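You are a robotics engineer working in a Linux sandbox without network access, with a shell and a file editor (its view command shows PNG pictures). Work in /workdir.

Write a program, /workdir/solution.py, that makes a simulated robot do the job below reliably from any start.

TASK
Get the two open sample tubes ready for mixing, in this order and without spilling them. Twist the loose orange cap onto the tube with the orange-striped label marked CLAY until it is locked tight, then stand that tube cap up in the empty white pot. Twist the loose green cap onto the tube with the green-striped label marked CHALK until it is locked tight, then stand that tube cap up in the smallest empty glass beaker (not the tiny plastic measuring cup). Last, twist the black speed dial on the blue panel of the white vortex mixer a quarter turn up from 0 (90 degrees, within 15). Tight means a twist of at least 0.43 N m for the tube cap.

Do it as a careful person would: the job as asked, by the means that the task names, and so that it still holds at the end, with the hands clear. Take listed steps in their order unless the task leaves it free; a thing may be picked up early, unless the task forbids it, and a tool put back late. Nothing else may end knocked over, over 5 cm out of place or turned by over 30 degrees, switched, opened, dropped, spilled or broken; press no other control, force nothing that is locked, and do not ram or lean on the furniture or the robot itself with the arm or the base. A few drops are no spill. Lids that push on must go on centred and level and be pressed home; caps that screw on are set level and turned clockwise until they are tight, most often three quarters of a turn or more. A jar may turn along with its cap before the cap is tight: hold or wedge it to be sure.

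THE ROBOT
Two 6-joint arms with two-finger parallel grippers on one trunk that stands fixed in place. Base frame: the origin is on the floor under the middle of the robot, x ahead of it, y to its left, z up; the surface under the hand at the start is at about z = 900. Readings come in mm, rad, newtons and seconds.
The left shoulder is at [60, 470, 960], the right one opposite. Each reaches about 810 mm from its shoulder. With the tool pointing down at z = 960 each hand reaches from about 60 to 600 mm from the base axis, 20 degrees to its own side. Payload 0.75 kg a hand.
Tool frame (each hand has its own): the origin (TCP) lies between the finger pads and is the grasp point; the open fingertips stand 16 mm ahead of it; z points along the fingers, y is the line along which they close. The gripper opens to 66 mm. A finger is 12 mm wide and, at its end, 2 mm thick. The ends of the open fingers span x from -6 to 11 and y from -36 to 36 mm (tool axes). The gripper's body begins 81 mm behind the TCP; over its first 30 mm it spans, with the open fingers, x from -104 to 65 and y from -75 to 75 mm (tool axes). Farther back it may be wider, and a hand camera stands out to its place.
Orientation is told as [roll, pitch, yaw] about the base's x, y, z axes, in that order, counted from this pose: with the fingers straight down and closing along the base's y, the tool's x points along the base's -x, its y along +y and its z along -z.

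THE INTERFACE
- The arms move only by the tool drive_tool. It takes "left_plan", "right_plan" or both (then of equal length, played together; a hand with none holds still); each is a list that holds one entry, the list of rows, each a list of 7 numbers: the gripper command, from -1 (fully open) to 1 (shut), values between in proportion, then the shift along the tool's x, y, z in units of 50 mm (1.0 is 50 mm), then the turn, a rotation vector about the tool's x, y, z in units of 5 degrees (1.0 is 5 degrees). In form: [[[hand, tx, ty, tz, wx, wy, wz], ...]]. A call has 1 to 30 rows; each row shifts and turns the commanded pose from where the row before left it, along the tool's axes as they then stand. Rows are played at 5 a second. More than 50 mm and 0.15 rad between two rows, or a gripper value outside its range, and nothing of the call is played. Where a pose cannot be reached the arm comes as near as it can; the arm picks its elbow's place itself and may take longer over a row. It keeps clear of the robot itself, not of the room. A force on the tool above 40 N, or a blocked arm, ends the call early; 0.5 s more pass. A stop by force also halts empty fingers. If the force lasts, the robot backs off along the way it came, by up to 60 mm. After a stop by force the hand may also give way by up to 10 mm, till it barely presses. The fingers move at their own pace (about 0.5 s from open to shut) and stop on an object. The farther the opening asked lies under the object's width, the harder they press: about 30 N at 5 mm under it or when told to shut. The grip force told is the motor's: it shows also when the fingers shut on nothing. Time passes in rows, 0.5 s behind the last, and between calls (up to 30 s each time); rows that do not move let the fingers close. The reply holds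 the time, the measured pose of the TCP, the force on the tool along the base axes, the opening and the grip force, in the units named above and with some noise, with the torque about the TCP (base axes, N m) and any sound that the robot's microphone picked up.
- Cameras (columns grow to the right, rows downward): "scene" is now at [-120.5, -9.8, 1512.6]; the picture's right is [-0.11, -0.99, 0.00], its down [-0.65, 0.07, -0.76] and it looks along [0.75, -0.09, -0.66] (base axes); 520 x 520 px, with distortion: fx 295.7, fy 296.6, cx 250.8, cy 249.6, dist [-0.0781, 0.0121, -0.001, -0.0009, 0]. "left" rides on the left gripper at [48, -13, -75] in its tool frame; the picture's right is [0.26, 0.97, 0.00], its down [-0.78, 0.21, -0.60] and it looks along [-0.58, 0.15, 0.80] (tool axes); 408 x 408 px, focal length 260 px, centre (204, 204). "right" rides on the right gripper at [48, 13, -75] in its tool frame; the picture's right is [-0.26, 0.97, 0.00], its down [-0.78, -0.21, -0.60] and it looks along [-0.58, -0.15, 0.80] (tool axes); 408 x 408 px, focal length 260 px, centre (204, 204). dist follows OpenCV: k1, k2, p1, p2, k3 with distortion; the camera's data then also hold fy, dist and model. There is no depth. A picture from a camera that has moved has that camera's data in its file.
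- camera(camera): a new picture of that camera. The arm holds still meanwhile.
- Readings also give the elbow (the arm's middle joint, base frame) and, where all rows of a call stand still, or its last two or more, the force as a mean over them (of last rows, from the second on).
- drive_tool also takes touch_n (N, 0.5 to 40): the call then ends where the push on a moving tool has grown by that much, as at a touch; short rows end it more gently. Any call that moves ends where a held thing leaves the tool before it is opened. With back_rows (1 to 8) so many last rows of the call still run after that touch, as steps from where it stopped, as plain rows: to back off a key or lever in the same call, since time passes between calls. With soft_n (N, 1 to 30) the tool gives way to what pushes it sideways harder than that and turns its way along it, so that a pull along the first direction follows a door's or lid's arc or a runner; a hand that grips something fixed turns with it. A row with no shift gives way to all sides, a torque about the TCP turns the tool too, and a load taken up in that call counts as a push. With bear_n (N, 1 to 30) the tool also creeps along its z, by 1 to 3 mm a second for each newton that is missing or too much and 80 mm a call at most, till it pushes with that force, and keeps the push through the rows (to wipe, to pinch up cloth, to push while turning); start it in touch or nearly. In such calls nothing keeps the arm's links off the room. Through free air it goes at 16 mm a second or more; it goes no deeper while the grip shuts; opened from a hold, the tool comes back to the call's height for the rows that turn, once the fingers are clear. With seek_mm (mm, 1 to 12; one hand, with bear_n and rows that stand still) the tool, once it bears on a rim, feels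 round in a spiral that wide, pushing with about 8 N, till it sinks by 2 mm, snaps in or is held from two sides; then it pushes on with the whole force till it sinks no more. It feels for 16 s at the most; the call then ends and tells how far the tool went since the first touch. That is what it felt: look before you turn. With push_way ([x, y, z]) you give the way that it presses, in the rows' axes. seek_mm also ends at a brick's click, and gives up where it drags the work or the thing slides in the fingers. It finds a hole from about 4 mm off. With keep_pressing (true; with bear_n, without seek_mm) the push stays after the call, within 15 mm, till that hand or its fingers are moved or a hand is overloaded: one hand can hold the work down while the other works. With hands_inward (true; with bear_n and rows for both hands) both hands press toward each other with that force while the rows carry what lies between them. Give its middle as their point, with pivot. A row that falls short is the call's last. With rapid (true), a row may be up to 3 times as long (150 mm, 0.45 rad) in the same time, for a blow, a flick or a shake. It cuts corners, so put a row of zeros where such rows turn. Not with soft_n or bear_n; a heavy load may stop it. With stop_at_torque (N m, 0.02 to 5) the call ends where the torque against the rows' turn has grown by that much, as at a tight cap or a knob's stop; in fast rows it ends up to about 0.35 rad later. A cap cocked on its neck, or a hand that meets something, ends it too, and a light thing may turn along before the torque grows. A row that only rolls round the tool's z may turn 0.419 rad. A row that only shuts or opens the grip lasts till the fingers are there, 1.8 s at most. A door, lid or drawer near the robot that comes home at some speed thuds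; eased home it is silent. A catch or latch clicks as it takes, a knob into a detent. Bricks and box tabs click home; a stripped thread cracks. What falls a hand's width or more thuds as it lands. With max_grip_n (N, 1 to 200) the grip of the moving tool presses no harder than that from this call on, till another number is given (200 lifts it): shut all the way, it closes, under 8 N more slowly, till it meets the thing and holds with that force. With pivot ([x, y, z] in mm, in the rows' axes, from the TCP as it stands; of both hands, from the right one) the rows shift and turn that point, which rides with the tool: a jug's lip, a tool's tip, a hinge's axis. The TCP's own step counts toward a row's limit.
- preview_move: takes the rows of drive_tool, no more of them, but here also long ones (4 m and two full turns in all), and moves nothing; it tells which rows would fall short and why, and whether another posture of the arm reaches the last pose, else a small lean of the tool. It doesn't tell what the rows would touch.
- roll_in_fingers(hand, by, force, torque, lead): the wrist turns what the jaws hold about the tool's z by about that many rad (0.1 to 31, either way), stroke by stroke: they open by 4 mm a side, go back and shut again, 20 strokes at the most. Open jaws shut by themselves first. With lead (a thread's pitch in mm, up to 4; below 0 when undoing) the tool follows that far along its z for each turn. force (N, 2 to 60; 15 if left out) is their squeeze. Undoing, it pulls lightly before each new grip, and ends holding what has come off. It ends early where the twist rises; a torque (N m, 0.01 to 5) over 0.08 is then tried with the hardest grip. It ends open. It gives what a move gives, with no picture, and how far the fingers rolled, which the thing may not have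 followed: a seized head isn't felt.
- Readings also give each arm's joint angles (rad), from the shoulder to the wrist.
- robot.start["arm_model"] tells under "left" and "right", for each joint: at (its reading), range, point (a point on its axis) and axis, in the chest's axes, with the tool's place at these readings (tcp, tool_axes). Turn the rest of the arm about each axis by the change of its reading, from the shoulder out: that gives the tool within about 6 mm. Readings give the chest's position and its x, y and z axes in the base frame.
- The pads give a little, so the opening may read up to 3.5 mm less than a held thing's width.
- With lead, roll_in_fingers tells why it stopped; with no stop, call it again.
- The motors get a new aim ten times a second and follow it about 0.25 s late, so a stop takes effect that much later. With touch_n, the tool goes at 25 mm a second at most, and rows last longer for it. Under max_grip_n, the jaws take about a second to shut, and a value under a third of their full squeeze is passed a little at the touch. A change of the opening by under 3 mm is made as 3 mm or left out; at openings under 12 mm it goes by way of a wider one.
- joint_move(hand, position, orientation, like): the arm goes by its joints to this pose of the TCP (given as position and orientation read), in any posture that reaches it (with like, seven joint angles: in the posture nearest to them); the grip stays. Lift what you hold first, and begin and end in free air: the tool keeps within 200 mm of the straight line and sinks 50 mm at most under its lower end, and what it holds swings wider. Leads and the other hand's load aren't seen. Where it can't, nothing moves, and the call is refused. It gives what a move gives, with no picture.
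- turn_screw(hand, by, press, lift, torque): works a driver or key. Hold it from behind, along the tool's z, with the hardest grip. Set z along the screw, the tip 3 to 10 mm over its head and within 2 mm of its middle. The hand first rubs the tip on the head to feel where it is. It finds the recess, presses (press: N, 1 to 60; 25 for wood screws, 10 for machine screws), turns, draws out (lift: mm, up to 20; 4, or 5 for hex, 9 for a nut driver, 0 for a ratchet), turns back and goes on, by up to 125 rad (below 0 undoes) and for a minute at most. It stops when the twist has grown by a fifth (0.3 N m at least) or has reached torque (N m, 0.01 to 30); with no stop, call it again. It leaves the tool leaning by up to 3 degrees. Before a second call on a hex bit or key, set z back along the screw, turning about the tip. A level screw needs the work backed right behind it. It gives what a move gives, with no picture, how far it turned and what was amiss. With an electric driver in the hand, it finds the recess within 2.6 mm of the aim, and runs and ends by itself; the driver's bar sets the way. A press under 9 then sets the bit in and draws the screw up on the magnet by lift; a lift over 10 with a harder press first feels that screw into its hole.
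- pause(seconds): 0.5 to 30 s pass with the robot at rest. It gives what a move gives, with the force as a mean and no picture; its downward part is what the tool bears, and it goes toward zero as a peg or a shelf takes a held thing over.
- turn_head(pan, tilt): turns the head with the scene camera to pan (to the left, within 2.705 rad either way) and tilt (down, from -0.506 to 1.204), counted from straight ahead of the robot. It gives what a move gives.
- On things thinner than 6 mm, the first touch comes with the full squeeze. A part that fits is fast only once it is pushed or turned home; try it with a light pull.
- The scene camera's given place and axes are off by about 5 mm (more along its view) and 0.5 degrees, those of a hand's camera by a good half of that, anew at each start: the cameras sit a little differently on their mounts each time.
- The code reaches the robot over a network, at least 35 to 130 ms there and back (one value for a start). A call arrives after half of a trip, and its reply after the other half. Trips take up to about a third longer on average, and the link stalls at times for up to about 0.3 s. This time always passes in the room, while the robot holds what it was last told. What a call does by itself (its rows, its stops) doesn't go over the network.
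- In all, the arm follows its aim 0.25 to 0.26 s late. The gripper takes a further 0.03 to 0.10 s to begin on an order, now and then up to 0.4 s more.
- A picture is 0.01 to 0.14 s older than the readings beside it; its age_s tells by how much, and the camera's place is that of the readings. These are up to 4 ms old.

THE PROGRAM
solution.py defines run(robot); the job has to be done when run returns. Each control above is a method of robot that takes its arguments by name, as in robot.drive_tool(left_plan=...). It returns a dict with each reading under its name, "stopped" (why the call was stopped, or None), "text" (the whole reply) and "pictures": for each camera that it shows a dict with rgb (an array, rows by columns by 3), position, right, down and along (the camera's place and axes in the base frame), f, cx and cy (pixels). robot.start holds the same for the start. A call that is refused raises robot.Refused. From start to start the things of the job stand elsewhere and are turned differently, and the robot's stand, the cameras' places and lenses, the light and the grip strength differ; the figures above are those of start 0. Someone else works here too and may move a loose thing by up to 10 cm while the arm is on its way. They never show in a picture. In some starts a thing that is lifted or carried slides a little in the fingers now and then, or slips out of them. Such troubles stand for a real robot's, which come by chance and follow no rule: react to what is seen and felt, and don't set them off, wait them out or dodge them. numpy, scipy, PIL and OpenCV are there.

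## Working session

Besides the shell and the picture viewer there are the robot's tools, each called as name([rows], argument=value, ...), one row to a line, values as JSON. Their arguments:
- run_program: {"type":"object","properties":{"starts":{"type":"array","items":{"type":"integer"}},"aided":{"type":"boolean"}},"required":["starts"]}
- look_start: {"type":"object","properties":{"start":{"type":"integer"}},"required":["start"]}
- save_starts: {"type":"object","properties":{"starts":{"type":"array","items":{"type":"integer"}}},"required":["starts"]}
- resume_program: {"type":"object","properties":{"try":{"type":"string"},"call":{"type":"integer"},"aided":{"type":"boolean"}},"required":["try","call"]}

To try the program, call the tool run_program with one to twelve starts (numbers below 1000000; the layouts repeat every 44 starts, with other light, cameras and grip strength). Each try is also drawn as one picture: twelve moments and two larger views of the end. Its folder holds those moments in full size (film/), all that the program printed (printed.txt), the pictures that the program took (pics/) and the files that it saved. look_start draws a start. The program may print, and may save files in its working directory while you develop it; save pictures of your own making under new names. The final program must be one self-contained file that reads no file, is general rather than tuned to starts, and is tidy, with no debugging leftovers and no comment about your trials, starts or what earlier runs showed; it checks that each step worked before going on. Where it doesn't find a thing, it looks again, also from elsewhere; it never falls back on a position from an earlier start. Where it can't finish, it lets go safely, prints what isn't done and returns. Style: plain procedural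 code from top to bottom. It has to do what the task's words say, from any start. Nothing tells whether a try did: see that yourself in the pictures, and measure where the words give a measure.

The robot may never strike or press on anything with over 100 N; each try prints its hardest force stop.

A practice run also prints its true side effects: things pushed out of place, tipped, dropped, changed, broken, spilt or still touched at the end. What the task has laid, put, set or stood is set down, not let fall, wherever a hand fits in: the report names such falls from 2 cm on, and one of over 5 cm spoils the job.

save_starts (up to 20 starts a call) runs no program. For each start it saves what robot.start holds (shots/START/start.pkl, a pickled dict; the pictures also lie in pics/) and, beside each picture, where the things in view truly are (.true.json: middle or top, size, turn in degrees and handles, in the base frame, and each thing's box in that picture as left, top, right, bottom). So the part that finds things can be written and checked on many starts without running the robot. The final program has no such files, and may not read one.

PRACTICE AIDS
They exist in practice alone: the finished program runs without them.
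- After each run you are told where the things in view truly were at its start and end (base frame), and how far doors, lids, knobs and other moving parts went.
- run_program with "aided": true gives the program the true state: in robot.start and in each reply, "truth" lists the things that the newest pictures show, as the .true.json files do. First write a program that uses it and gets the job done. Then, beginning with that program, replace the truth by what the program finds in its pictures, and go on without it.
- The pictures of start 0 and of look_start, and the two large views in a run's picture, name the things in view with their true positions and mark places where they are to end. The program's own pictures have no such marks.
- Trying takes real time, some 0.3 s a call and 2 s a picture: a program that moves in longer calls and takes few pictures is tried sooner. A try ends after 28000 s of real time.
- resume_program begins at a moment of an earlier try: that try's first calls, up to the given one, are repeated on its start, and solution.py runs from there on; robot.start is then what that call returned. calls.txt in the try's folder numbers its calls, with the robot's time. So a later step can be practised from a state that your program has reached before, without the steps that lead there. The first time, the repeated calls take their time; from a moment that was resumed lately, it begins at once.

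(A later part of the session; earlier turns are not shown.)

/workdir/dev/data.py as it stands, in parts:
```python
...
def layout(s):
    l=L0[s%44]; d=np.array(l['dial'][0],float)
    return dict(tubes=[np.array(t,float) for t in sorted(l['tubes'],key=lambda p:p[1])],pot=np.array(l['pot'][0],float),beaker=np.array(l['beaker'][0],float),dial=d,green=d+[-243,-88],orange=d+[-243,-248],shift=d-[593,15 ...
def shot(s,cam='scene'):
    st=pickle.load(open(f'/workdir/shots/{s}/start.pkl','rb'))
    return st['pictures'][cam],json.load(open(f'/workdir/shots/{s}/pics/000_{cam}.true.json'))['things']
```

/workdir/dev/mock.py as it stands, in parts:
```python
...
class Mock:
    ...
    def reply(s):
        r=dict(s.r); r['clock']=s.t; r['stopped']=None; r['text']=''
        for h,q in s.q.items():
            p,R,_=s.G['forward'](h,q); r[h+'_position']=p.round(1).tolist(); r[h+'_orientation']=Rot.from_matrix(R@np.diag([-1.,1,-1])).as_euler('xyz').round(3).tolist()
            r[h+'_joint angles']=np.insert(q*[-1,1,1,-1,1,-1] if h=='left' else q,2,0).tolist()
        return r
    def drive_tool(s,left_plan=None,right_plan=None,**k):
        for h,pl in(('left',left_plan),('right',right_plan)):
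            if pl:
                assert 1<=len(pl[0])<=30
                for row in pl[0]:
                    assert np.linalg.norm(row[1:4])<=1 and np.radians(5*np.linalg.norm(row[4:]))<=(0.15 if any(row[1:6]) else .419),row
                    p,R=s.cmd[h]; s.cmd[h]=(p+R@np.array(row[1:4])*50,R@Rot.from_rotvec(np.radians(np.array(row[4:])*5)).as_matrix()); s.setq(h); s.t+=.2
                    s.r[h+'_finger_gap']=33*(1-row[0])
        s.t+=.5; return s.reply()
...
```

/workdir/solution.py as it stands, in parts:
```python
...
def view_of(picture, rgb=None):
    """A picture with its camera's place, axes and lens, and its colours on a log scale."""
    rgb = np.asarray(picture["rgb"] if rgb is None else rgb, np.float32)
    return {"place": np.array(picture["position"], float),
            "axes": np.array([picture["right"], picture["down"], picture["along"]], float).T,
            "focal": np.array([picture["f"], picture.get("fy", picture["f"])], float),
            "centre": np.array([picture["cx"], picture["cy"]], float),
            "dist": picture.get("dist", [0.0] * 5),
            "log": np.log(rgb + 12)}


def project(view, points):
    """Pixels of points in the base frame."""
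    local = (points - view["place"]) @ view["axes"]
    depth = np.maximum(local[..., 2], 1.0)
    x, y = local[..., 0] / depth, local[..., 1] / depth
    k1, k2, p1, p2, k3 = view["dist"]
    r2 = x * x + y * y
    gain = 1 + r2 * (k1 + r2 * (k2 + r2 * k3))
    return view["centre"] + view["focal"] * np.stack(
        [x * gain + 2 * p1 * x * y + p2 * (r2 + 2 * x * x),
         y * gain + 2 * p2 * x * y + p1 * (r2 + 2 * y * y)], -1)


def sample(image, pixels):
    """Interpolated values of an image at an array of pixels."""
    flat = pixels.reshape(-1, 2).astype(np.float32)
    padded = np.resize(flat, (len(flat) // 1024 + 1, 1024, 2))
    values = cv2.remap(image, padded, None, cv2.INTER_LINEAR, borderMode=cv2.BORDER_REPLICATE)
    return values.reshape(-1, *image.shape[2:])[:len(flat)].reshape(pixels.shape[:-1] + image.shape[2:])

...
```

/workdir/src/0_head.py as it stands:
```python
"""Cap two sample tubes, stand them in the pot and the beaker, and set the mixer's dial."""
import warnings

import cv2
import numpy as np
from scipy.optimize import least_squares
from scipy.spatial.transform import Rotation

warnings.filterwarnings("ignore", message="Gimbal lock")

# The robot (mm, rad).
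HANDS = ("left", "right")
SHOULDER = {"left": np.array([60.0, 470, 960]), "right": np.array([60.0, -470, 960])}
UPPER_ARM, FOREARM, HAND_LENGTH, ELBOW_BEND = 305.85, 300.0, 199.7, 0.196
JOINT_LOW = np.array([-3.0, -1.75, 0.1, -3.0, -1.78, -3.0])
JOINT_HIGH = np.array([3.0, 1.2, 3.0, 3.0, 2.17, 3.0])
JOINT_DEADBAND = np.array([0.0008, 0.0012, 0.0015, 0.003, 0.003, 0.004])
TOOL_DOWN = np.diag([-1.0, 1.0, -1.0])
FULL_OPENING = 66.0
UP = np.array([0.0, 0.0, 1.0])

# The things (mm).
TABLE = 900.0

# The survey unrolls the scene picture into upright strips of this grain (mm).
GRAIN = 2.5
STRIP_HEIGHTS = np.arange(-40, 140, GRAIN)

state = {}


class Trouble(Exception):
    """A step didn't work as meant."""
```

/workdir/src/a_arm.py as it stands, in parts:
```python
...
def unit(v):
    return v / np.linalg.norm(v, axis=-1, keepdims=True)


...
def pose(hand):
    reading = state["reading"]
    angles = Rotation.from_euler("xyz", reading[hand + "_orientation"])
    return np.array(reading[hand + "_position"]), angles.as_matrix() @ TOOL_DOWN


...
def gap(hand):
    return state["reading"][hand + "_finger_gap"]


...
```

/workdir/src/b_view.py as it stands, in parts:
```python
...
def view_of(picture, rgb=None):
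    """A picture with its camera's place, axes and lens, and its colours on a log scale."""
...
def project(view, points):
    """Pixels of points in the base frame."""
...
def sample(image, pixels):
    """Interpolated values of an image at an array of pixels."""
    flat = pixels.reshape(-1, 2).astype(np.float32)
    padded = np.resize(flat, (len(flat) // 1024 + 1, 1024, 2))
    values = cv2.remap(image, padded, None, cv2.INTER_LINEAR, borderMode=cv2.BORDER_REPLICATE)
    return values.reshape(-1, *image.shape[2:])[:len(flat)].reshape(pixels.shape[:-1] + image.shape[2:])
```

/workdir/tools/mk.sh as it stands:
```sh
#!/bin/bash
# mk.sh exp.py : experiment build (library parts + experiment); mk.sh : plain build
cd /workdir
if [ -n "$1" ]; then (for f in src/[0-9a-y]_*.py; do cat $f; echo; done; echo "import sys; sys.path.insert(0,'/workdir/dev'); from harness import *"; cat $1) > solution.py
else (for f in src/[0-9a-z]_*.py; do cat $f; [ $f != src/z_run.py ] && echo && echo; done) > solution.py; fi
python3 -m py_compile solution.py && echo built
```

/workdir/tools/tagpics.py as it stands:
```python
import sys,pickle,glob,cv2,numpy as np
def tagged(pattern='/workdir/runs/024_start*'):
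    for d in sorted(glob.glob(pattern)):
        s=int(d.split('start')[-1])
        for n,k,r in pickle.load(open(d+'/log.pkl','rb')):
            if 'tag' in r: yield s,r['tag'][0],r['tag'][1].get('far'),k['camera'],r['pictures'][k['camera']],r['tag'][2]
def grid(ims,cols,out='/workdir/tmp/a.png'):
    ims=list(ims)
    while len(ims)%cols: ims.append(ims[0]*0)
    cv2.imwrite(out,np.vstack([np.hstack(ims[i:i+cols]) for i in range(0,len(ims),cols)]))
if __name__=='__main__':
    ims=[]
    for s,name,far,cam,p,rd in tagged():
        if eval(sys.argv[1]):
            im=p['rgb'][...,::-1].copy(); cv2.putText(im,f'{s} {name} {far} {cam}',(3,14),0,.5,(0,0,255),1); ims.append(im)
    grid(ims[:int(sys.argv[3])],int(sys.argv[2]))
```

View /workdir/tmp/a.png

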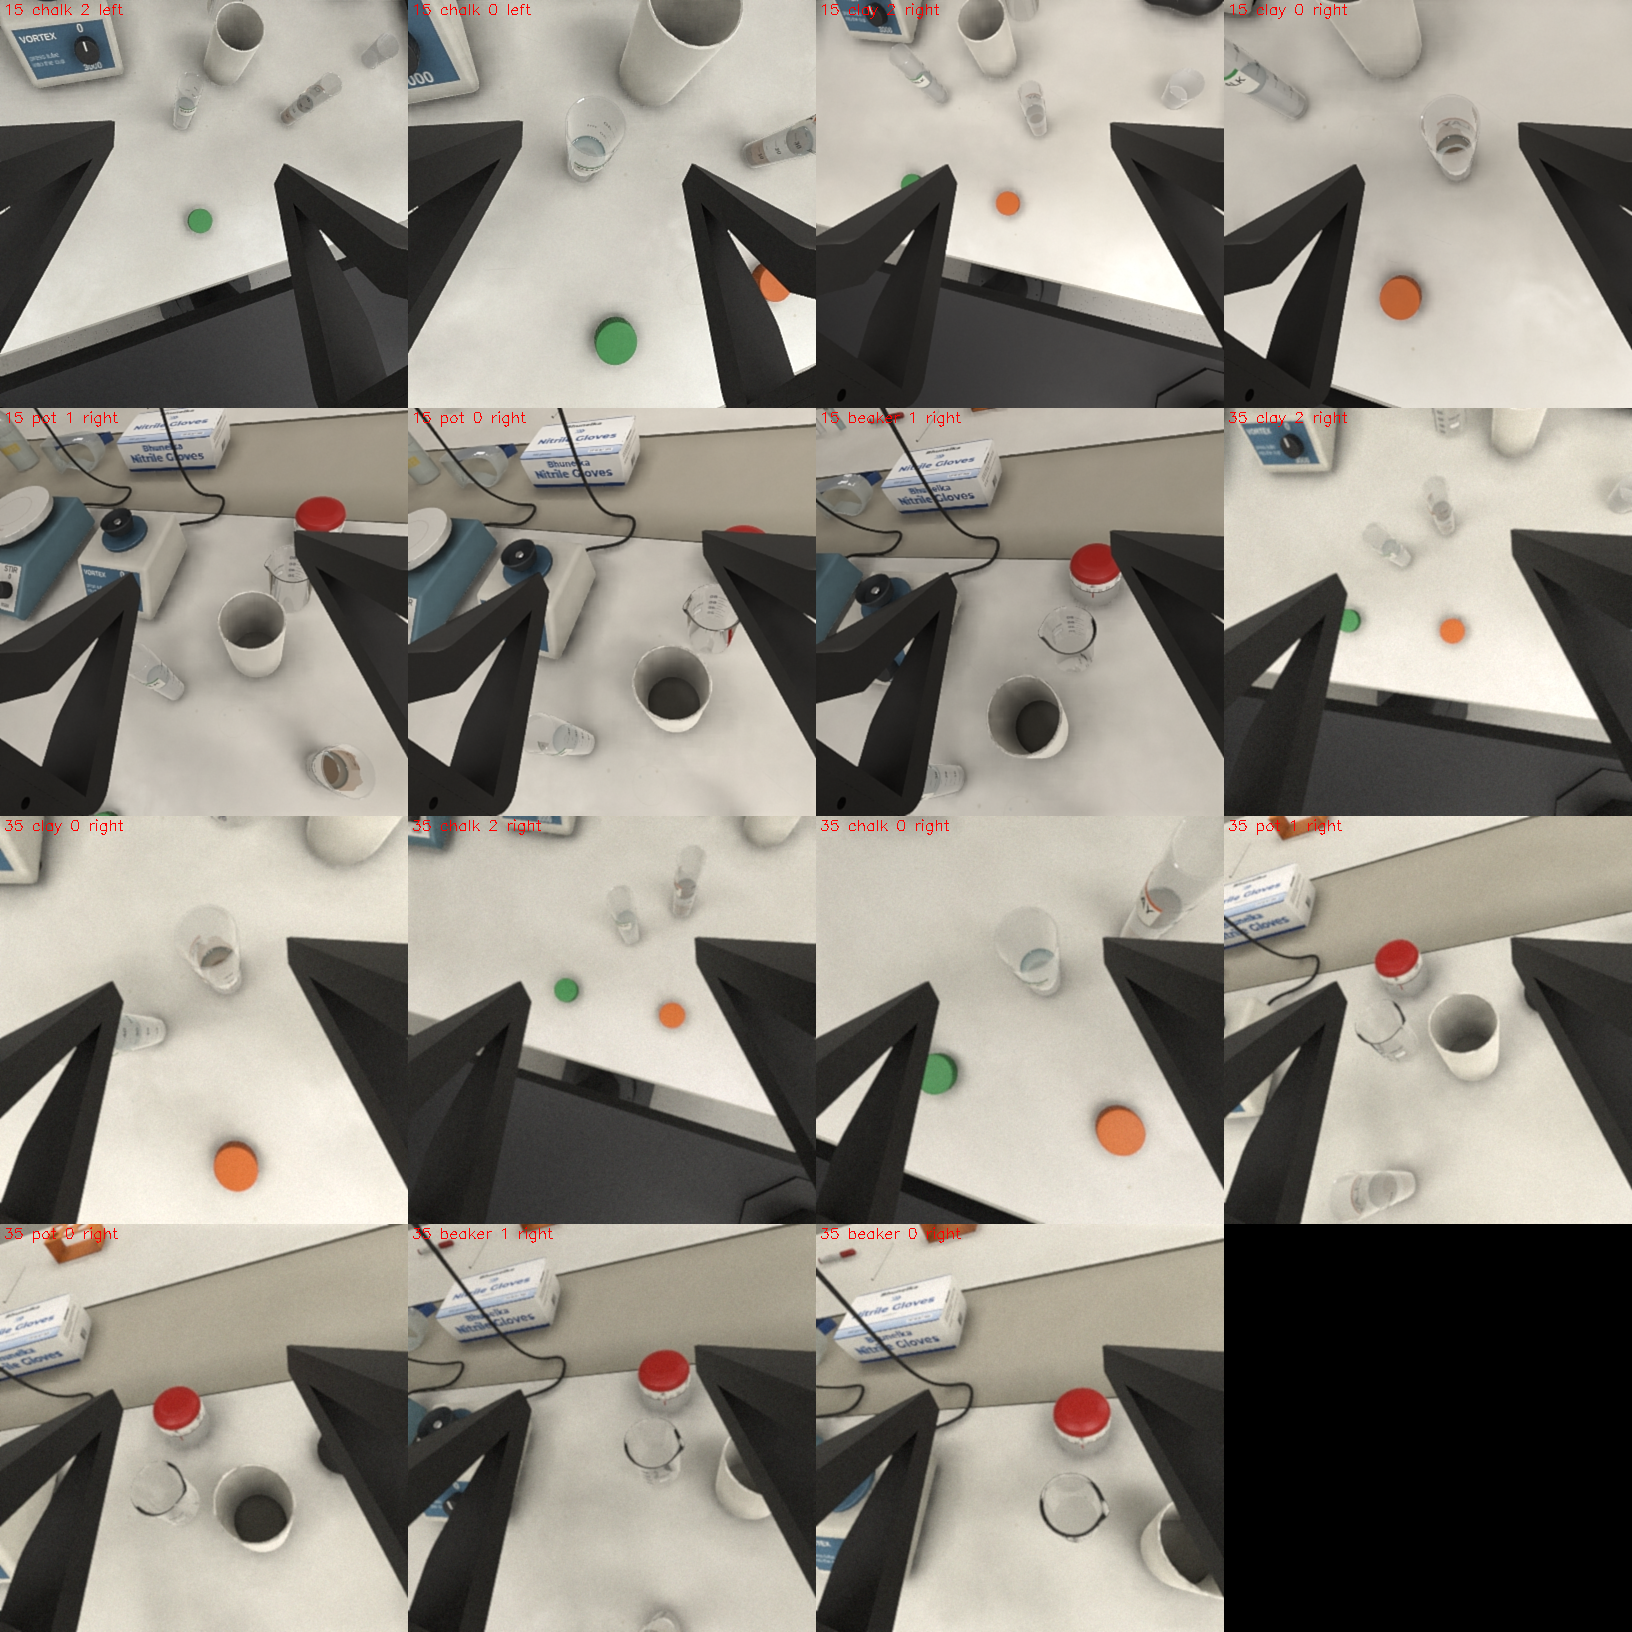

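```bash
cd /workdir; cat > tools/tips.py <<'E'
import sys;sys.path.insert(0,'/workdir/dev');sys.path.insert(0,'/workdir');sys.path.insert(0,'/workdir/tools')
from tagpics import *; import solution as S
np.set_printoptions(suppress=True,precision=1,linewidth=160)
seen=set(); out={'left':[],'right':[]}
for s,name,far,cam,p,rd in tagged():
    if name not in('clay','chalk','green','orange') or (s,cam) in seen or far!=1: continue
    S.state['reading']=rd; P,R=S.pose(cam); v=S.view_of(p)
    pl=(v['place']-P)@R; ax=R.T@v['axes']
    g=cv2.resize(v['log'].mean(2),None,fx=4,fy=4,interpolation=cv2.INTER_CUBIC); g=np.exp(g); thr=(np.percentile(g,80)+np.percentile(g,10))/2
    cs,_=cv2.findContours((g<thr).astype(np.uint8),cv2.RETR_EXTERNAL,cv2.CHAIN_APPROX_NONE)
    V=np.vstack([cv2.approxPolyDP(c,5,True)[:,0] for c in cs if len(c)>800])/4-0.375
    row=[]
    guess=[(114,121),(114,147),(285,164),(275,186)] if cam=='left' else [(123,164),(133,186),(294,121),(294,147)]
    for k,gq in enumerate(guess):
        q=V[np.argmin(np.linalg.norm(V-gq,axis=1))]; d=ax@np.r_[(q-v['centre'])/v['focal'],1]; y=(-1 if k<2 else 1)*33
        X=pl+d*(y-pl[1])/d[1]; row+=[*q,X[0],X[2]]
    seen.add((s,cam)); out[cam].append(row); print(s,cam,pl,np.array(row),p['f'],p['cx'])
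for c in out: print(c,np.median(out[c],0),np.std(out[c],0))
print(ax.round(4).tolist())
E
tools/mk.sh; python3 tools/tips.py; python3 tools/tagpics.py "s==15 and name in ('grip30','grip0','park')" 3 6
```

```text
built
10 left [ 48.4 -12.9 -75.6] [116.1 122.4  12.8   8.3 115.4 147.9   2.9   9.6 284.9 165.4   7.   20.8 274.4 186.1  -3.5  20.8] 260.2 204.0
10 right [ 47.8  12.2 -74.6] [117.6 165.1   9.2  16.6 128.9 184.6  -0.8  17.6 294.4 120.6  13.1   7.8 295.6 143.1   5.2   7.8] 260.2 204.0
13 left [ 49.1 -12.6 -74.9] [110.4 134.9  11.4   3.8 110.4 134.9  11.4   3.8 280.1 175.4   3.3  20.9 280.1 175.4   3.3  20.9] 260.2 204.0
13 right [ 47.9  13.6 -74.2] [120.1 165.9   7.   22.  130.4 187.1  -3.5  21.4 288.4 124.9  11.6  10.2 289.6 150.4   1.7  11.2] 260.2 204.0
15 left [ 48.9 -12.4 -75.2] [113.6 120.9  14.2   7.5 113.4 146.1   4.5   9.1 283.6 163.1   8.   22.2 273.6 184.9  -2.6  21.4] 260.2 204.0
15 right [ 47.5  13.2 -74.8] [128.4 164.4   3.5  28.1 140.6 184.4  -9.   30.6 294.1 122.6  13.7   4.3 295.4 147.6   5.1   4.6] 260.2 204.0
2 left [ 49.3 -12.9 -74.9] [111.1 125.1  15.1   2.6 110.6 151.6   5.5   3.7 286.4 168.1   7.8  19.6 276.1 187.1  -2.1  20. ] 260.2 204.0
2 right [ 48.7  13.5 -74. ] [115.4 167.6   9.6  16.9 125.1 186.9   0.5  16.6 288.4 122.6  12.7  11.8 284.4 149.6  -2.1  21.8] 260.2 204.0
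22 left [ 49.1 -12.7 -74.8] [120.9 118.9  12.3  15.5 119.4 145.6   1.7  16.2 298.4 164.4  13.4  11.8 287.1 185.9   3.7  11.6] 260.2 204.0
23 left [ 49.4 -12.8 -75.1] [111.4 118.6  17.2   2.6 111.4 146.6   7.1   4.3 292.9 163.6  11.8  15.8 281.6 187.4   1.   14.9] 260.2 204.0
29 right [ 47.6  13.4 -74.8] [121.6 175.6   3.8  17.5 133.4 194.9  -7.1  18.9 296.4 134.6  10.8   1.9 289.4 136.4   6.3  11.2] 260.2 204.0
30 left [ 48.1 -13.1 -76.2] [125.6 129.6   3.6  23.5 126.9 154.4 -11.2  31.  296.9 173.4   9.8   8.1 285.9 193.6   0.5   8. ] 260.2 204.0
30 right [ 47.7  11.7 -75. ] [102.9 184.6  11.1  -0.8 102.9 184.6  11.1  -0.8 299.6 131.1  11.    3.9 292.1 155.1  -3.4  15.6] 260.2 204.0
35 right [ 48.8  13.9 -73.7] [112.9 165.1  11.2  17.1 123.1 187.6   1.3  15.8 286.9 121.4  13.2  12.3 288.1 147.6   2.9  13.5] 260.2 204.0
39 right [ 49.   13.5 -74. ] [106.9 170.4  12.5  10.  118.1 191.4   3.1   9.7 288.9 126.4  11.6  11.2 283.9 152.9  -4.2  23. ] 260.2 204.0
43 left [ 49.  -12.6 -74.8] [114.1 124.9  12.8   8.3 118.6 149.1  -0.2  17.2 279.9 165.9   5.3  25.  270.6 185.9  -4.9  24.5] 260.2 204.0
43 right [ 48.   13.2 -74.5] [114.6 174.9   7.6  13.  124.9 195.9  -2.   12.2 288.1 132.1   7.7  13.  282.1 156.6  -9.3  27.3] 260.2 204.0
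6 left [ 49.1 -13.2 -75.4] [110.9 126.1  15.7   0.1 117.9 154.9   0.4  11.6 306.1 174.1  14.    4.3 293.6 196.9   4.1   4. ] 260.2 204.0
6 right [ 48.7  12.3 -74. ] [119.4 168.6   8.6  17.2 130.4 190.4  -1.9  17.  297.4 125.6  13.7   5.3 291.6 153.1  -0.8  15.2] 260.2 204.0
left [113.6 124.9  12.8   7.5 115.4 147.9   2.9   9.6 286.4 165.9   8.   19.6 280.1 186.1   0.5  20. ] [4.9 5.  3.7 7.  5.  5.6 5.9 8.3 8.6 4.6 3.4 6.6 7.1 5.6 3.2 6.6]
right [116.5 168.1   8.9  17.  127.  187.4  -1.4  16.8 291.5 125.2  12.2   9.  289.5 150.    0.5  14.3] [7.  6.1 2.9 7.2 9.6 4.  5.3 7.7 4.4 4.6 1.7 3.8 4.4 5.7 4.7 6.7]
[[-0.2542, -0.7767, -0.5762], [0.9672, -0.2038, -0.1519], [0.0006, -0.5959, 0.8031]]
```

View /workdir/tmp/a.png

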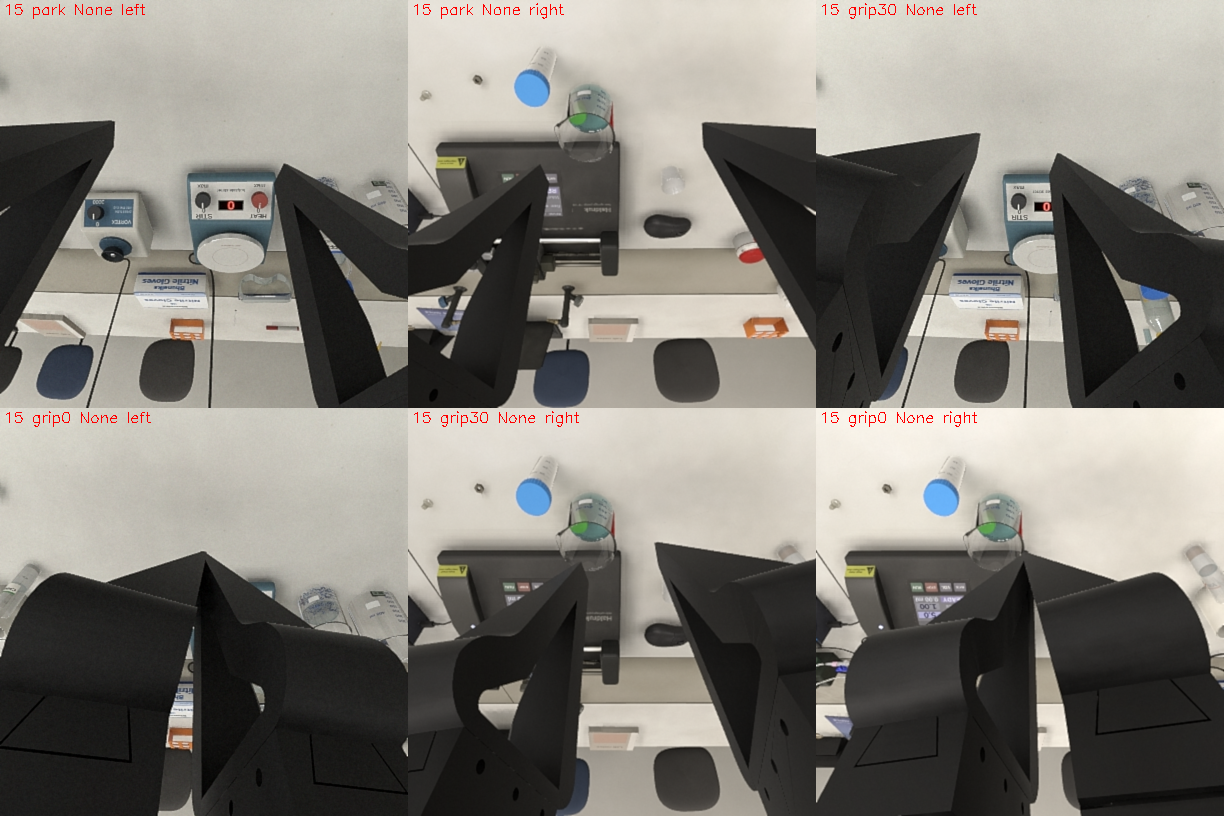

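```bash
cd /workdir; cat > tools/tipfit.py <<'E'
import sys;sys.path.insert(0,'/workdir/dev');sys.path.insert(0,'/workdir');sys.path.insert(0,'/workdir/tools')
from tagpics import *; import solution as S
from scipy.optimize import least_squares,minimize
np.set_printoptions(suppress=True,precision=2,linewidth=160)
D=[]
def add(s,cam,p,rd):
    S.state['reading']=rd; P,R=S.pose(cam); v=S.view_of(p); v['place']=(v['place']-P)@R; v['axes']=R.T@v['axes']; v['g']=cv2.GaussianBlur(np.exp(v['log'].mean(2)),(0,0),.7); v['gap']=rd[cam+'_finger_gap']; v['id']=(s,cam); del v['log']; D.append(v)
for s in range(132):
    st=pickle.load(open(f'/workdir/shots/{s}/start.pkl','rb'))
    for cam in S.HANDS: add(s,cam,st['pictures'][cam],st)
t=np.linspace(.1,.9,6)[:,None]
def model(m,gap):
    P=[];T=[]
    for sg in(-1,1):
        V=np.array([[m[0]+m[2],gap/2+m[3],-6],[m[0],gap/2,16],[m[1],gap/2,16],[m[1]+m[4],gap/2+m[5],-14]])*[1,sg,1]
        for a,b in zip(V,V[1:]): P.append(a+t*(b-a)); T.append(np.tile(sg*S.unit(b-a),(6,1)))
    return np.vstack(P),np.vstack(T)
def geom(v,m,off):
    P,T=model(m,v['gap']); p=S.project(v,P-off); n=S.unit(S.project(v,P-off+T*.1)-p)@[[0,1],[-1,0]]; return p,n
def edges(v,m,off,w):
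    p,n=geom(v,m,off); d=np.arange(-w,w+.01,.25); pr=S.sample(v['g'],p[:,None]+n[:,None]*d[:,None]); g=np.gradient(pr,axis=1)*4
    k=g.argmax(1); return p+n*d[k][:,None],n,g.max(1)
m=np.array([10.5,.5,4,5,-14,0.]); offs=np.zeros((len(D),3))
for it in range(6):
    E=[]
    for i,v in enumerate(D):
        for w in((16,10,5) if it<3 else (4,)):
            e,n,g=edges(v,m,offs[i],w)
            offs[i]=least_squares(lambda o:np.r_[((geom(v,m,o)[0]-e)*n).sum(1)*(g>15),o*.02],offs[i],loss='soft_l1').x
        r=((geom(v,m,offs[i])[0]-e)*n).sum(1); E.append((e,n,g,np.sqrt(np.mean(r**2))))
    good=[i for i in range(len(D)) if np.percentile(E[i][2],15)>20 and E[i][3]<2.5]
    mu=offs[good].mean(0); print(it,len(good),'m',m,'mean off',mu,'sd',offs[good].std(0),'rms',np.median([E[i][3] for i in good]),[offs[[i for i in good if D[i]['id'][1]==h]].mean(0) for h in S.HANDS])
    m[:2]-=mu[0]; offs[:,0]-=mu[0]
    m=least_squares(lambda m:np.concatenate([((geom(D[i],m,offs[i])[0]-E[i][0])*E[i][1]).sum(1) for i in good[:60]]),m,loss='soft_l1').x
E
python3 tools/tipfit.py
```

```text
0 209 m [ 10.5   0.5   4.    5.  -14.    0. ] mean off [0.09 0.28 1.14] sd [2.23 1.85 2.94] rms 2.216971937063274 [array([0.29, 0.46, 1.17]), array([-0.2 ,  0.02,  1.11])]
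1 256 m [  9.32  -0.22   4.19   9.   -11.5    1.42] mean off [-0.2   0.25  0.89] sd [2.26 1.84 3.01] rms 1.0787865505093568 [array([-0.06,  0.41,  1.04]), array([-0.35,  0.08,  0.73])]
2 255 m [ 9.24 -1.41  3.66 11.98 -9.73  2.45] mean off [0.   0.23 0.69] sd [2.28 1.84 3.03] rms 0.3941394303843401 [array([0.16, 0.35, 0.83]), array([-0.17,  0.11,  0.54])]
3 254 m [  9.2   -1.27   3.33  13.18 -10.21   2.66] mean off [-0.    0.23  0.61] sd [2.29 1.83 3.03] rms 0.3618603932440238 [array([0.17, 0.33, 0.75]), array([-0.19,  0.13,  0.47])]
4 253 m [  9.2   -1.23   3.2   13.58 -10.51   2.8 ] mean off [0.01 0.23 0.59] sd [2.3  1.83 3.04] rms 0.35487027722060294 [array([0.18, 0.31, 0.73]), array([-0.17,  0.14,  0.45])]
5 254 m [  9.19  -1.22   3.2   13.56 -10.67   2.87] mean off [-0.01  0.23  0.58] sd [2.3  1.83 3.03] rms 0.35782054394510227 [array([0.17, 0.3 , 0.71]), array([-0.2 ,  0.15,  0.43])]
```

```bash
cd /workdir; cat > src/b_view.py <<'E'
# ---------------------------------------------------------------- pictures

def view_of(picture):
    """A picture with its camera's place, axes and lens, and its colours on a log scale."""
    colours = np.log(np.asarray(picture["rgb"], np.float32) + 12)
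    place = np.array(picture["place" if "place" in picture else "position"], float)
    return {"place": place, "pivot": place,
            "axes": np.array([picture["right"], picture["down"], picture["along"]], float).T,
            "focal": np.array([picture["f"], picture.get("fy", picture["f"])], float),
            "centre": np.array([picture["cx"], picture["cy"]], float),
            "dist": picture.get("dist"), "colours": colours, "grey": colours.mean(2),
            "open": np.pad(np.ones(np.subtract(colours.shape[:2], 4), np.float32), 2)}


def project(view, points):
    """Pixels of points in the base frame."""
    local = (points - view["place"]) @ view["axes"]
    flat = local[..., :2] / np.maximum(local[..., 2:], 1.0)
    if view["dist"] is not None:
        k1, k2, p1, p2, k3 = view["dist"]
        r2 = (flat ** 2).sum(-1, keepdims=True)
        gain = 1 + r2 * (k1 + r2 * (k2 + r2 * k3)) + 2 * (flat @ [[p2], [p1]])
        flat = flat * gain + r2 * [p2, p1]
    return view["centre"] + view["focal"] * flat


def sample(image, pixels):
    """Interpolated values of an image at an array of pixels."""
    flat = pixels.reshape(-1, 2).astype(np.float32)
    padded = np.resize(flat, (len(flat) // 1024 + 1, 1024, 2))
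    values = cv2.remap(image, padded, None, cv2.INTER_LINEAR, borderMode=cv2.BORDER_REPLICATE)
    return values.reshape(-1, *image.shape[2:])[:len(flat)].reshape(pixels.shape[:-1] + image.shape[2:])


def finger_corners(hand):
    """The corners of both fingers' outlines in the base frame, as the readings place them."""
    point, axes = pose(hand)
    corners = (FINGER_OUTLINE + [0, gap(hand) / 2, 0]) * np.array([[[1, -1, 1]], [[1, 1, 1]]])
    return point + corners @ axes.T


def hand_view(hand, picture):
    """A hand camera's picture, its place corrected and the fingers masked out."""
    view = view_of(picture)
    view["pivot"], axes = pose(hand)
    view["place"] = view["place"] + axes @ state["eye"][hand]
    hidden = np.zeros(view["open"].shape, np.uint8)
    for back, tip, heel, root in project(view, finger_corners(hand)):
        wedge = [tip + 600 * unit(back - tip), tip, heel, heel + 600 * unit(root - heel)]
        cv2.fillPoly(hidden, [np.round(wedge).astype(np.int32)], 1)
    view["open"] *= 1 - cv2.dilate(hidden, np.ones((7, 7), np.uint8))
    return view


def calibrate_eye(hand, view):
    """Find how far a hand's camera sits from its given place, by the fingertips against the table."""
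    corners = finger_corners(hand)
    along = np.diff(corners, axis=1)[:, :, None]
    points = corners[:, :-1, None] + np.linspace(0.1, 0.9, 6)[:, None] * along
    shift = np.zeros(3)
    for reach in (22, 14, 8, 4):
        pixels = project(view, points - shift)
        normals = unit(project(view, points - shift + 0.01 * along) - pixels) @ [[0, 1], [-1, 0]]
        normals[0] *= -1
        offsets = np.arange(-reach, reach + 0.1, 0.25)
        across = pixels[..., None, :] + normals[..., None, :] * offsets[:, None]
        rise = np.gradient(sample(cv2.GaussianBlur(np.exp(view["grey"]), (0, 0), 0.7), across), axis=-1)
        edges = pixels + normals * offsets[rise.argmax(-1)][..., None]
        fit = least_squares(lambda s: ((project(view, points - s) - edges) * normals).sum(-1).ravel(),
                            shift, loss="soft_l1")
        shift = fit.x
    if np.mean(abs(fit.fun) < 1) < 0.9:
        return False
    state["eye"][hand] = state["eye"][hand] + shift @ pose(hand)[1]
    return True
E
cat > src/c_outline.py <<'E'
# ---------------------------------------------------------------- fitting the outlines of round things

def ring(height, radius, start, end, pieces, kind):
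    """Pieces of a circle. Its near half runs from -1 to 1, its far half from 1 to 3."""
    marks = np.linspace(start, end, pieces + 1)
    return [(height, height, radius, radius, a, b, *kind) for a, b in zip(marks, marks[1:])]


def flanks(low, high, low_radius, high_radius, pieces, kind):
    """Pieces of the two sides of a round thing's silhouette."""
    heights, radii = np.linspace(low, high, pieces + 1), np.linspace(low_radius, high_radius, pieces + 1)
    left = [(heights[k], heights[k + 1], radii[k], radii[k + 1], 1, 1, *kind) for k in range(pieces)]
    return left + [(b, a, s, r, -1, -1, *kind) for a, b, r, s, *_ in left]


def outline(view, shape, feet, axes):
    """Pixels along the pieces of a shape's outline, for each of many poses."""
    shares = np.linspace(0, 1, 5)
    height, radius, mark = (shape[:, k, None] + (shape[:, k + 1] - shape[:, k])[:, None] * shares for k in (0, 2, 4))
    toward = view["place"] - feet
    toward = toward - axes * (toward * axes).sum(1, keepdims=True)
    distance = np.linalg.norm(toward, axis=1)[:, None, None]
    graze = np.arccos(np.minimum(1.1 * radius.max() / distance, 0.98))
    angle = graze * np.clip(mark, -1, 1) + (np.pi - graze) * np.maximum(mark - 1, 0)
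    frame = np.stack([unit(toward), np.cross(axes, unit(toward)), axes], 1)
    local = np.stack(np.broadcast_arrays(radius * np.cos(angle), radius * np.sin(angle), height), -1)
    return project(view, feet[:, None, None] + local @ frame[:, None])


def evidence(view, shape, feet, axes, width=1.5):
    """How well the picture shows a shape in each of many poses, from -1 to 1."""
    pixels = outline(view, shape, feet, axes)
    along = np.diff(pixels, axis=2)
    length = np.linalg.norm(along, axis=-1) + 1e-6
    middles = pixels[:, :, :-1] + along / 2
    outward_step = along[..., ::-1] * [-width, width] / length[..., None]
    seen = sample(view["open"], middles) * length
    inside, on, outside = ((sample(view["grey"], middles + k * outward_step) * seen).sum(2) / length.sum(2) for k in (-1, 0, 1))
    step, dark_line = outside - inside, (outside + inside) / 2 - on
    strength = shape[:, 6] * step + shape[:, 7] * dark_line + shape[:, 8] * np.hypot(step, 1.5 * dark_line)
    weight = np.sqrt(length.sum(2))
    return (weight * strength / np.sqrt(1 + strength ** 2)).sum(1) / weight.sum(1)


def climb(score, start, spread, rounds=10):
    """Maximise a score of many parameters by sampling in a shrinking cloud."""
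    random = np.random.default_rng(0)
    best, cloud = np.array(start, float), np.diag(np.square(spread))
    for _ in range(rounds):
        tries = np.vstack([best, random.multivariate_normal(best, cloud, 300)])
        scores = score(tries)
        elite = tries[np.argsort(-scores)[:25]]
        best, cloud = elite.mean(0), 0.25 * cloud + 1.1 * np.cov(elite.T)
    return best, score(best[None])[0]


def apparent(view, poses):
    """Where upright things seem to be when the camera is truly tipped by the last two numbers."""
    tip = np.c_[poses[:, 3:], 0 * poses[:, 0]]
    return poses[:, :3] - np.cross(tip, poses[:, :3] - view["pivot"]), unit(UP - np.cross(tip, UP))


def fit_upright(view, shape, guess, reach, tip=(0.0, 0.0), tip_doubt=0.05, height_doubt=6.0, starts=4):
    """Find a standing thing near a guess; gives its score, its foot and the camera's tipping."""
    prior = np.r_[guess, tip]
    pixel = np.linalg.norm(guess + shape[:, 0].mean() * UP - view["place"]) / view["focal"][0]
    offsets = np.arange(-reach, reach + 0.1, 2 * pixel)
    grid = prior + np.array([[x, y, 0, 0, 0] for x in offsets for y in offsets])
    soft = dict(view, grey=cv2.GaussianBlur(view["grey"], (0, 0), 1.2))
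    sharp = dict(view, grey=cv2.GaussianBlur(view["grey"], (0, 0), 0.6))
    rough = np.concatenate([evidence(soft, shape, *apparent(view, part), width=2.5)
                            for part in np.array_split(grid, len(grid) // 2000 + 1)])

    def score(poses, picture=sharp, width=1.3):
        doubt = (poses[:, 2:] - prior[2:]) / [height_doubt, tip_doubt, tip_doubt]
        return evidence(picture, shape, *apparent(view, poses), width) - 0.012 * (doubt ** 2).sum(1)

    fits = []
    for _, start in peaks(rough, grid, 6 * pixel, starts):
        spread = np.array([3 * pixel, 3 * pixel, 0.6 * height_doubt, 0.5 * tip_doubt, 0.5 * tip_doubt])
        start = climb(lambda poses: score(poses, soft, 2.5), start, spread, 6)[0]
        fits.append(climb(score, start, 0.5 * spread))
    best, value = max(fits, key=lambda fit: fit[1])
    return value, best[:3], best[3:]


def peaks(scores, places, apart, count):
    """The best-scored places, no two close together."""
    best = []
    while len(best) < count and len(scores):
        top = scores.argmax()
        best.append((scores[top], places[top]))
        far = np.linalg.norm(places[:, :2] - places[top, :2], axis=1) > apart
        scores, places = scores[far], places[far]
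    return best


FAINT_STEP, CLEAR_STEP, DARK_LINE = (30, 0, 0), (6, 0, 0), (0, 20, 0)
SHAPES = {
    "tube": np.array(ring(110, 14.3, 1, 3, 6, FAINT_STEP) + flanks(2, 110, 12.8, 14.3, 5, FAINT_STEP)
                     + ring(0, 12.6, -1, 1, 3, FAINT_STEP) + ring(54, 12.3, -1, 3, 4, FAINT_STEP)),
    "pot": np.array(ring(90, 28.5, -1, 3, 12, CLEAR_STEP) + ring(0, 28, -1, 1, 3, (0, 0, 8))
                    + flanks(5, 85, 28, 31, 2, (0, 0, 12))),
    "beaker": np.array(ring(70, 26.5, -1, 3, 12, DARK_LINE) + flanks(5, 65, 24.5, 24.5, 3, DARK_LINE)
                       + ring(0, 24, -1, 1, 3, FAINT_STEP)),
    "cap": np.array(ring(12, 18, 1, 3, 8, (2, 0, 0)) + flanks(0, 12, 18, 18, 1, (2, 0, 0))
                    + ring(0, 18, -1, 1, 8, (2, 0, 0))),
}
E
rm src/c_survey.py; python3 - <<'E'
s=open('/workdir/src/0_head.py').read()
i=s.index("# The survey unrolls"); j=s.index("state = {}")
s=s[:i]+s[j:]
s=s.replace("UP = np.array","FINGER_OUTLINE = np.array([[12.4, 13.6, -6], [9.2, 0, 16], [-1.2, 0, 16], [-11.9, 2.9, -14]])\nUP = np.array")
open('/workdir/src/0_head.py','w').write(s)
s=open('/workdir/src/b_view.py').read().replace('picture["place" if "place" in picture else "position"]','picture["position"]'); open('/workdir/src/b_view.py','w').write(s)
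E
cat > tools/evalfit.py <<'E'
import sys,time;sys.path.insert(0,'/workdir/dev');sys.path.insert(0,'/workdir');sys.path.insert(0,'/workdir/tools')
from tagpics import *; import solution as S; from data import layout
from multiprocessing import Pool
np.set_printoptions(suppress=True,precision=1,linewidth=160)
ALL=list(tagged()); EYE={}
for s,name,far,cam,p,rd in ALL:
    if (s,cam) in EYE or cam=='scene' or name.startswith('grip'): continue
    S.state.update(reading=rd,eye={cam:np.zeros(3)})
    if S.calibrate_eye(cam,S.hand_view(cam,p)): EYE[s,cam]=S.state['eye'][cam]
KIND=dict(clay='tube',chalk='tube',pot='pot',beaker='beaker',orange='cap',green='cap')
def truth(s,name):
    l=layout(s); return np.r_[l['tubes'][name=='chalk'] if KIND[name]=='tube' else l[name],900]
def getview(i):
    s,name,far,cam,p,rd=ALL[i]; S.state.update(reading=rd,eye={cam:EYE.get((s,cam),np.zeros(3))}); return S.hand_view(cam,p)
def overlay(rgb,px,label,size=130,out=260):
    c=(px.reshape(-1,2).max(0)+px.reshape(-1,2).min(0))/2; size=max(60,np.ptp(px.reshape(-1,2),axis=0).max()*1.35); k=out/size
    M=np.array([[k,0,out/2-k*c[0]],[0,k,out/2-k*c[1]]]); im=cv2.warpAffine(rgb[...,::-1].copy(),M,(out,out),flags=cv2.INTER_CUBIC)
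    for q in px[:,::2].reshape(-1,2): cv2.circle(im,tuple(np.round((q-c)*k+out/2).astype(int).tolist()),1,(255,0,255),-1)
    cv2.putText(im,label,(3,14),0,.45,(0,0,255),1); return im
def one(i):
    s,name,far,cam,p,rd=ALL[i]; v=getview(i); T=truth(s,name); sh=S.SHAPES[KIND[name]]
    val,foot,tip=S.fit_upright(v,sh,T+[8,-8,0],35)
    px=S.outline(v,sh,*S.apparent(v,np.r_[foot,tip][None]))[0]
    return (s,name,far,cam,val,foot-T,np.degrees(tip),overlay(p['rgb'],px,f'{s} {name} {far} {val:.2f}'),foot,tip,i)
if __name__=='__main__':
    idx=[i for i,a in enumerate(ALL) if KIND.get(a[1])==sys.argv[1]]; t=time.time()
    R=Pool(2).map(one,idx); print(len(R),time.time()-t,len(EYE)); pickle.dump([r[:7]+r[8:] for r in R],open(f'/workdir/tmp/fit_{sys.argv[1]}.pkl','wb'))
    last=None
    for r in R:
        if r[:2]!=last: print('\n',r[0],r[1],r[3][0],end=' '); last=r[:2]
        print('| %.2f'%r[4],*np.round(r[5]).astype(int),'t',*r[6].round(1),end=' ')
    grid([r[7] for r in sorted(R,key=lambda r:r[4])[:12]]+[r[7] for r in R[::max(1,len(R)//12)][:12]],6)
E
tools/mk.sh; OMP_NUM_THREADS=1 python3 tools/evalfit.py tube
```

```text
built
72 38.317665100097656 24

 10 chalk l | 0.88 -1 18 1 t 1.5 -1.8 | 0.77 -28 29 -4 t 3.6 5.6 | 0.71 -28 -6 -11 t 8.3 1.6 
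 10 clay r | 0.80 5 4 -2 t 2.4 -1.2 | 0.64 -2 -4 0 t -2.4 0.2 | 0.75 -14 -5 2 t -1.5 3.4 
 13 chalk l | 0.71 19 4 3 t -0.0 -0.5 | 0.68 -19 16 -1 t 1.9 6.3 | 0.67 -11 10 -6 t 1.6 2.7 
 13 clay r | 0.81 -2 8 1 t 1.0 -1.2 | 0.73 -31 -15 -6 t -4.3 6.1 | 0.78 -12 -9 -3 t -4.2 2.2 
 15 chalk l | 0.65 -45 31 1 t 1.6 4.4 | 0.69 17 -2 -2 t -0.6 0.0 | 0.70 -10 19 -11 t 2.7 2.5 
 15 clay r | 0.84 -1 3 -1 t 2.9 -2.2 | 0.73 -34 -24 -4 t -3.1 6.3 | 0.78 -13 -15 0 t -1.0 1.9 
 2 chalk l | 0.84 5 -11 2 t -3.3 -0.9 | 0.62 7 -1 -4 t 2.7 1.2 | 0.72 -8 12 7 t 3.4 2.4 
 2 clay r | 0.88 -1 9 -1 t 0.9 -0.8 | 0.77 0 4 -5 t 1.6 -0.2 | 0.82 -15 -4 -7 t -2.3 4.2 
 22 clay l | 0.85 4 -2 -3 t -1.1 -2.3 | 0.73 6 3 -5 t -1.0 -2.1 | 0.78 -10 13 -1 t 2.5 2.2 
 22 chalk l | 0.73 1 -5 0 t -1.9 -1.7 | 0.71 -36 14 -5 t 3.3 7.7 | 0.69 -13 11 7 t 2.9 2.2 
 23 clay l | 0.86 0 -3 -2 t -1.8 -0.4 | 0.69 -29 19 -6 t 3.2 6.8 | 0.82 -9 12 -1 t 2.6 2.2 
 23 chalk l | 0.71 -53 8 -1 t 0.8 5.4 | 0.72 -32 12 -9 t 3.1 7.3 | 0.69 -9 7 -4 t 1.6 1.8 
 29 clay r | 0.85 -4 3 -4 t 1.2 -0.5 | 0.72 -22 -25 -9 t -6.2 1.7 | 0.84 -11 -11 -1 t -1.2 1.3 
 29 chalk r | 0.72 1 9 -1 t 2.8 -1.4 | 0.73 -26 -23 -7 t -3.4 5.1 | 0.77 -10 -14 0 t -2.2 2.4 
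 30 clay r | 0.84 14 14 3 t 2.3 -1.2 | 0.80 11 9 -5 t -0.2 2.6 | 0.75 12 9 -8 t -3.1 2.7 
 30 chalk r | 0.70 16 18 -1 t 4.6 -1.3 | 0.68 -21 21 -5 t -1.2 3.5 | 0.63 -8 -16 -12 t -2.5 3.3 
 35 clay r | 0.78 8 -12 1 t -2.0 -2.5 | 0.64 -28 -20 -6 t -3.2 4.9 | 0.63 -17 -11 -6 t -2.6 3.2 
 35 chalk r | 0.66 -48 -28 -2 t -1.5 5.7 | 0.60 5 -2 -9 t -0.4 -0.9 | 0.65 -8 -14 -3 t -2.2 2.3 
 39 clay r | 0.73 -55 -8 0 t 1.4 3.7 | 0.70 -31 -17 -2 t -1.7 5.1 | 0.68 -17 -15 -16 t -0.4 2.5 
 39 chalk r | 0.70 -50 -37 0 t -3.1 3.6 | 0.74 -29 -27 -6 t -2.7 5.7 | 0.60 -10 -20 2 t -2.2 2.2 
 43 chalk l | 0.84 4 -5 -2 t -2.7 -1.7 | 0.73 7 1 -7 t -2.0 -1.7 | 0.70 -9 10 -1 t 0.5 1.8 
 43 clay r | 0.73 -44 -30 -3 t -3.3 3.8 | 0.72 -25 -24 1 t -5.0 4.9 | 0.77 -9 -15 -3 t -3.3 2.4 
 6 chalk l | 0.75 5 0 1 t -2.6 -0.3 | 0.62 -30 18 -5 t 2.4 8.1 | 0.72 -8 12 1 t 2.7 2.3 
 6 clay r | 0.79 -8 11 -5 t 0.7 2.2 | 0.74 -16 -2 4 t 0.1 0.1 | 0.82 -11 -3 -2 t -0.7 3.0 
```

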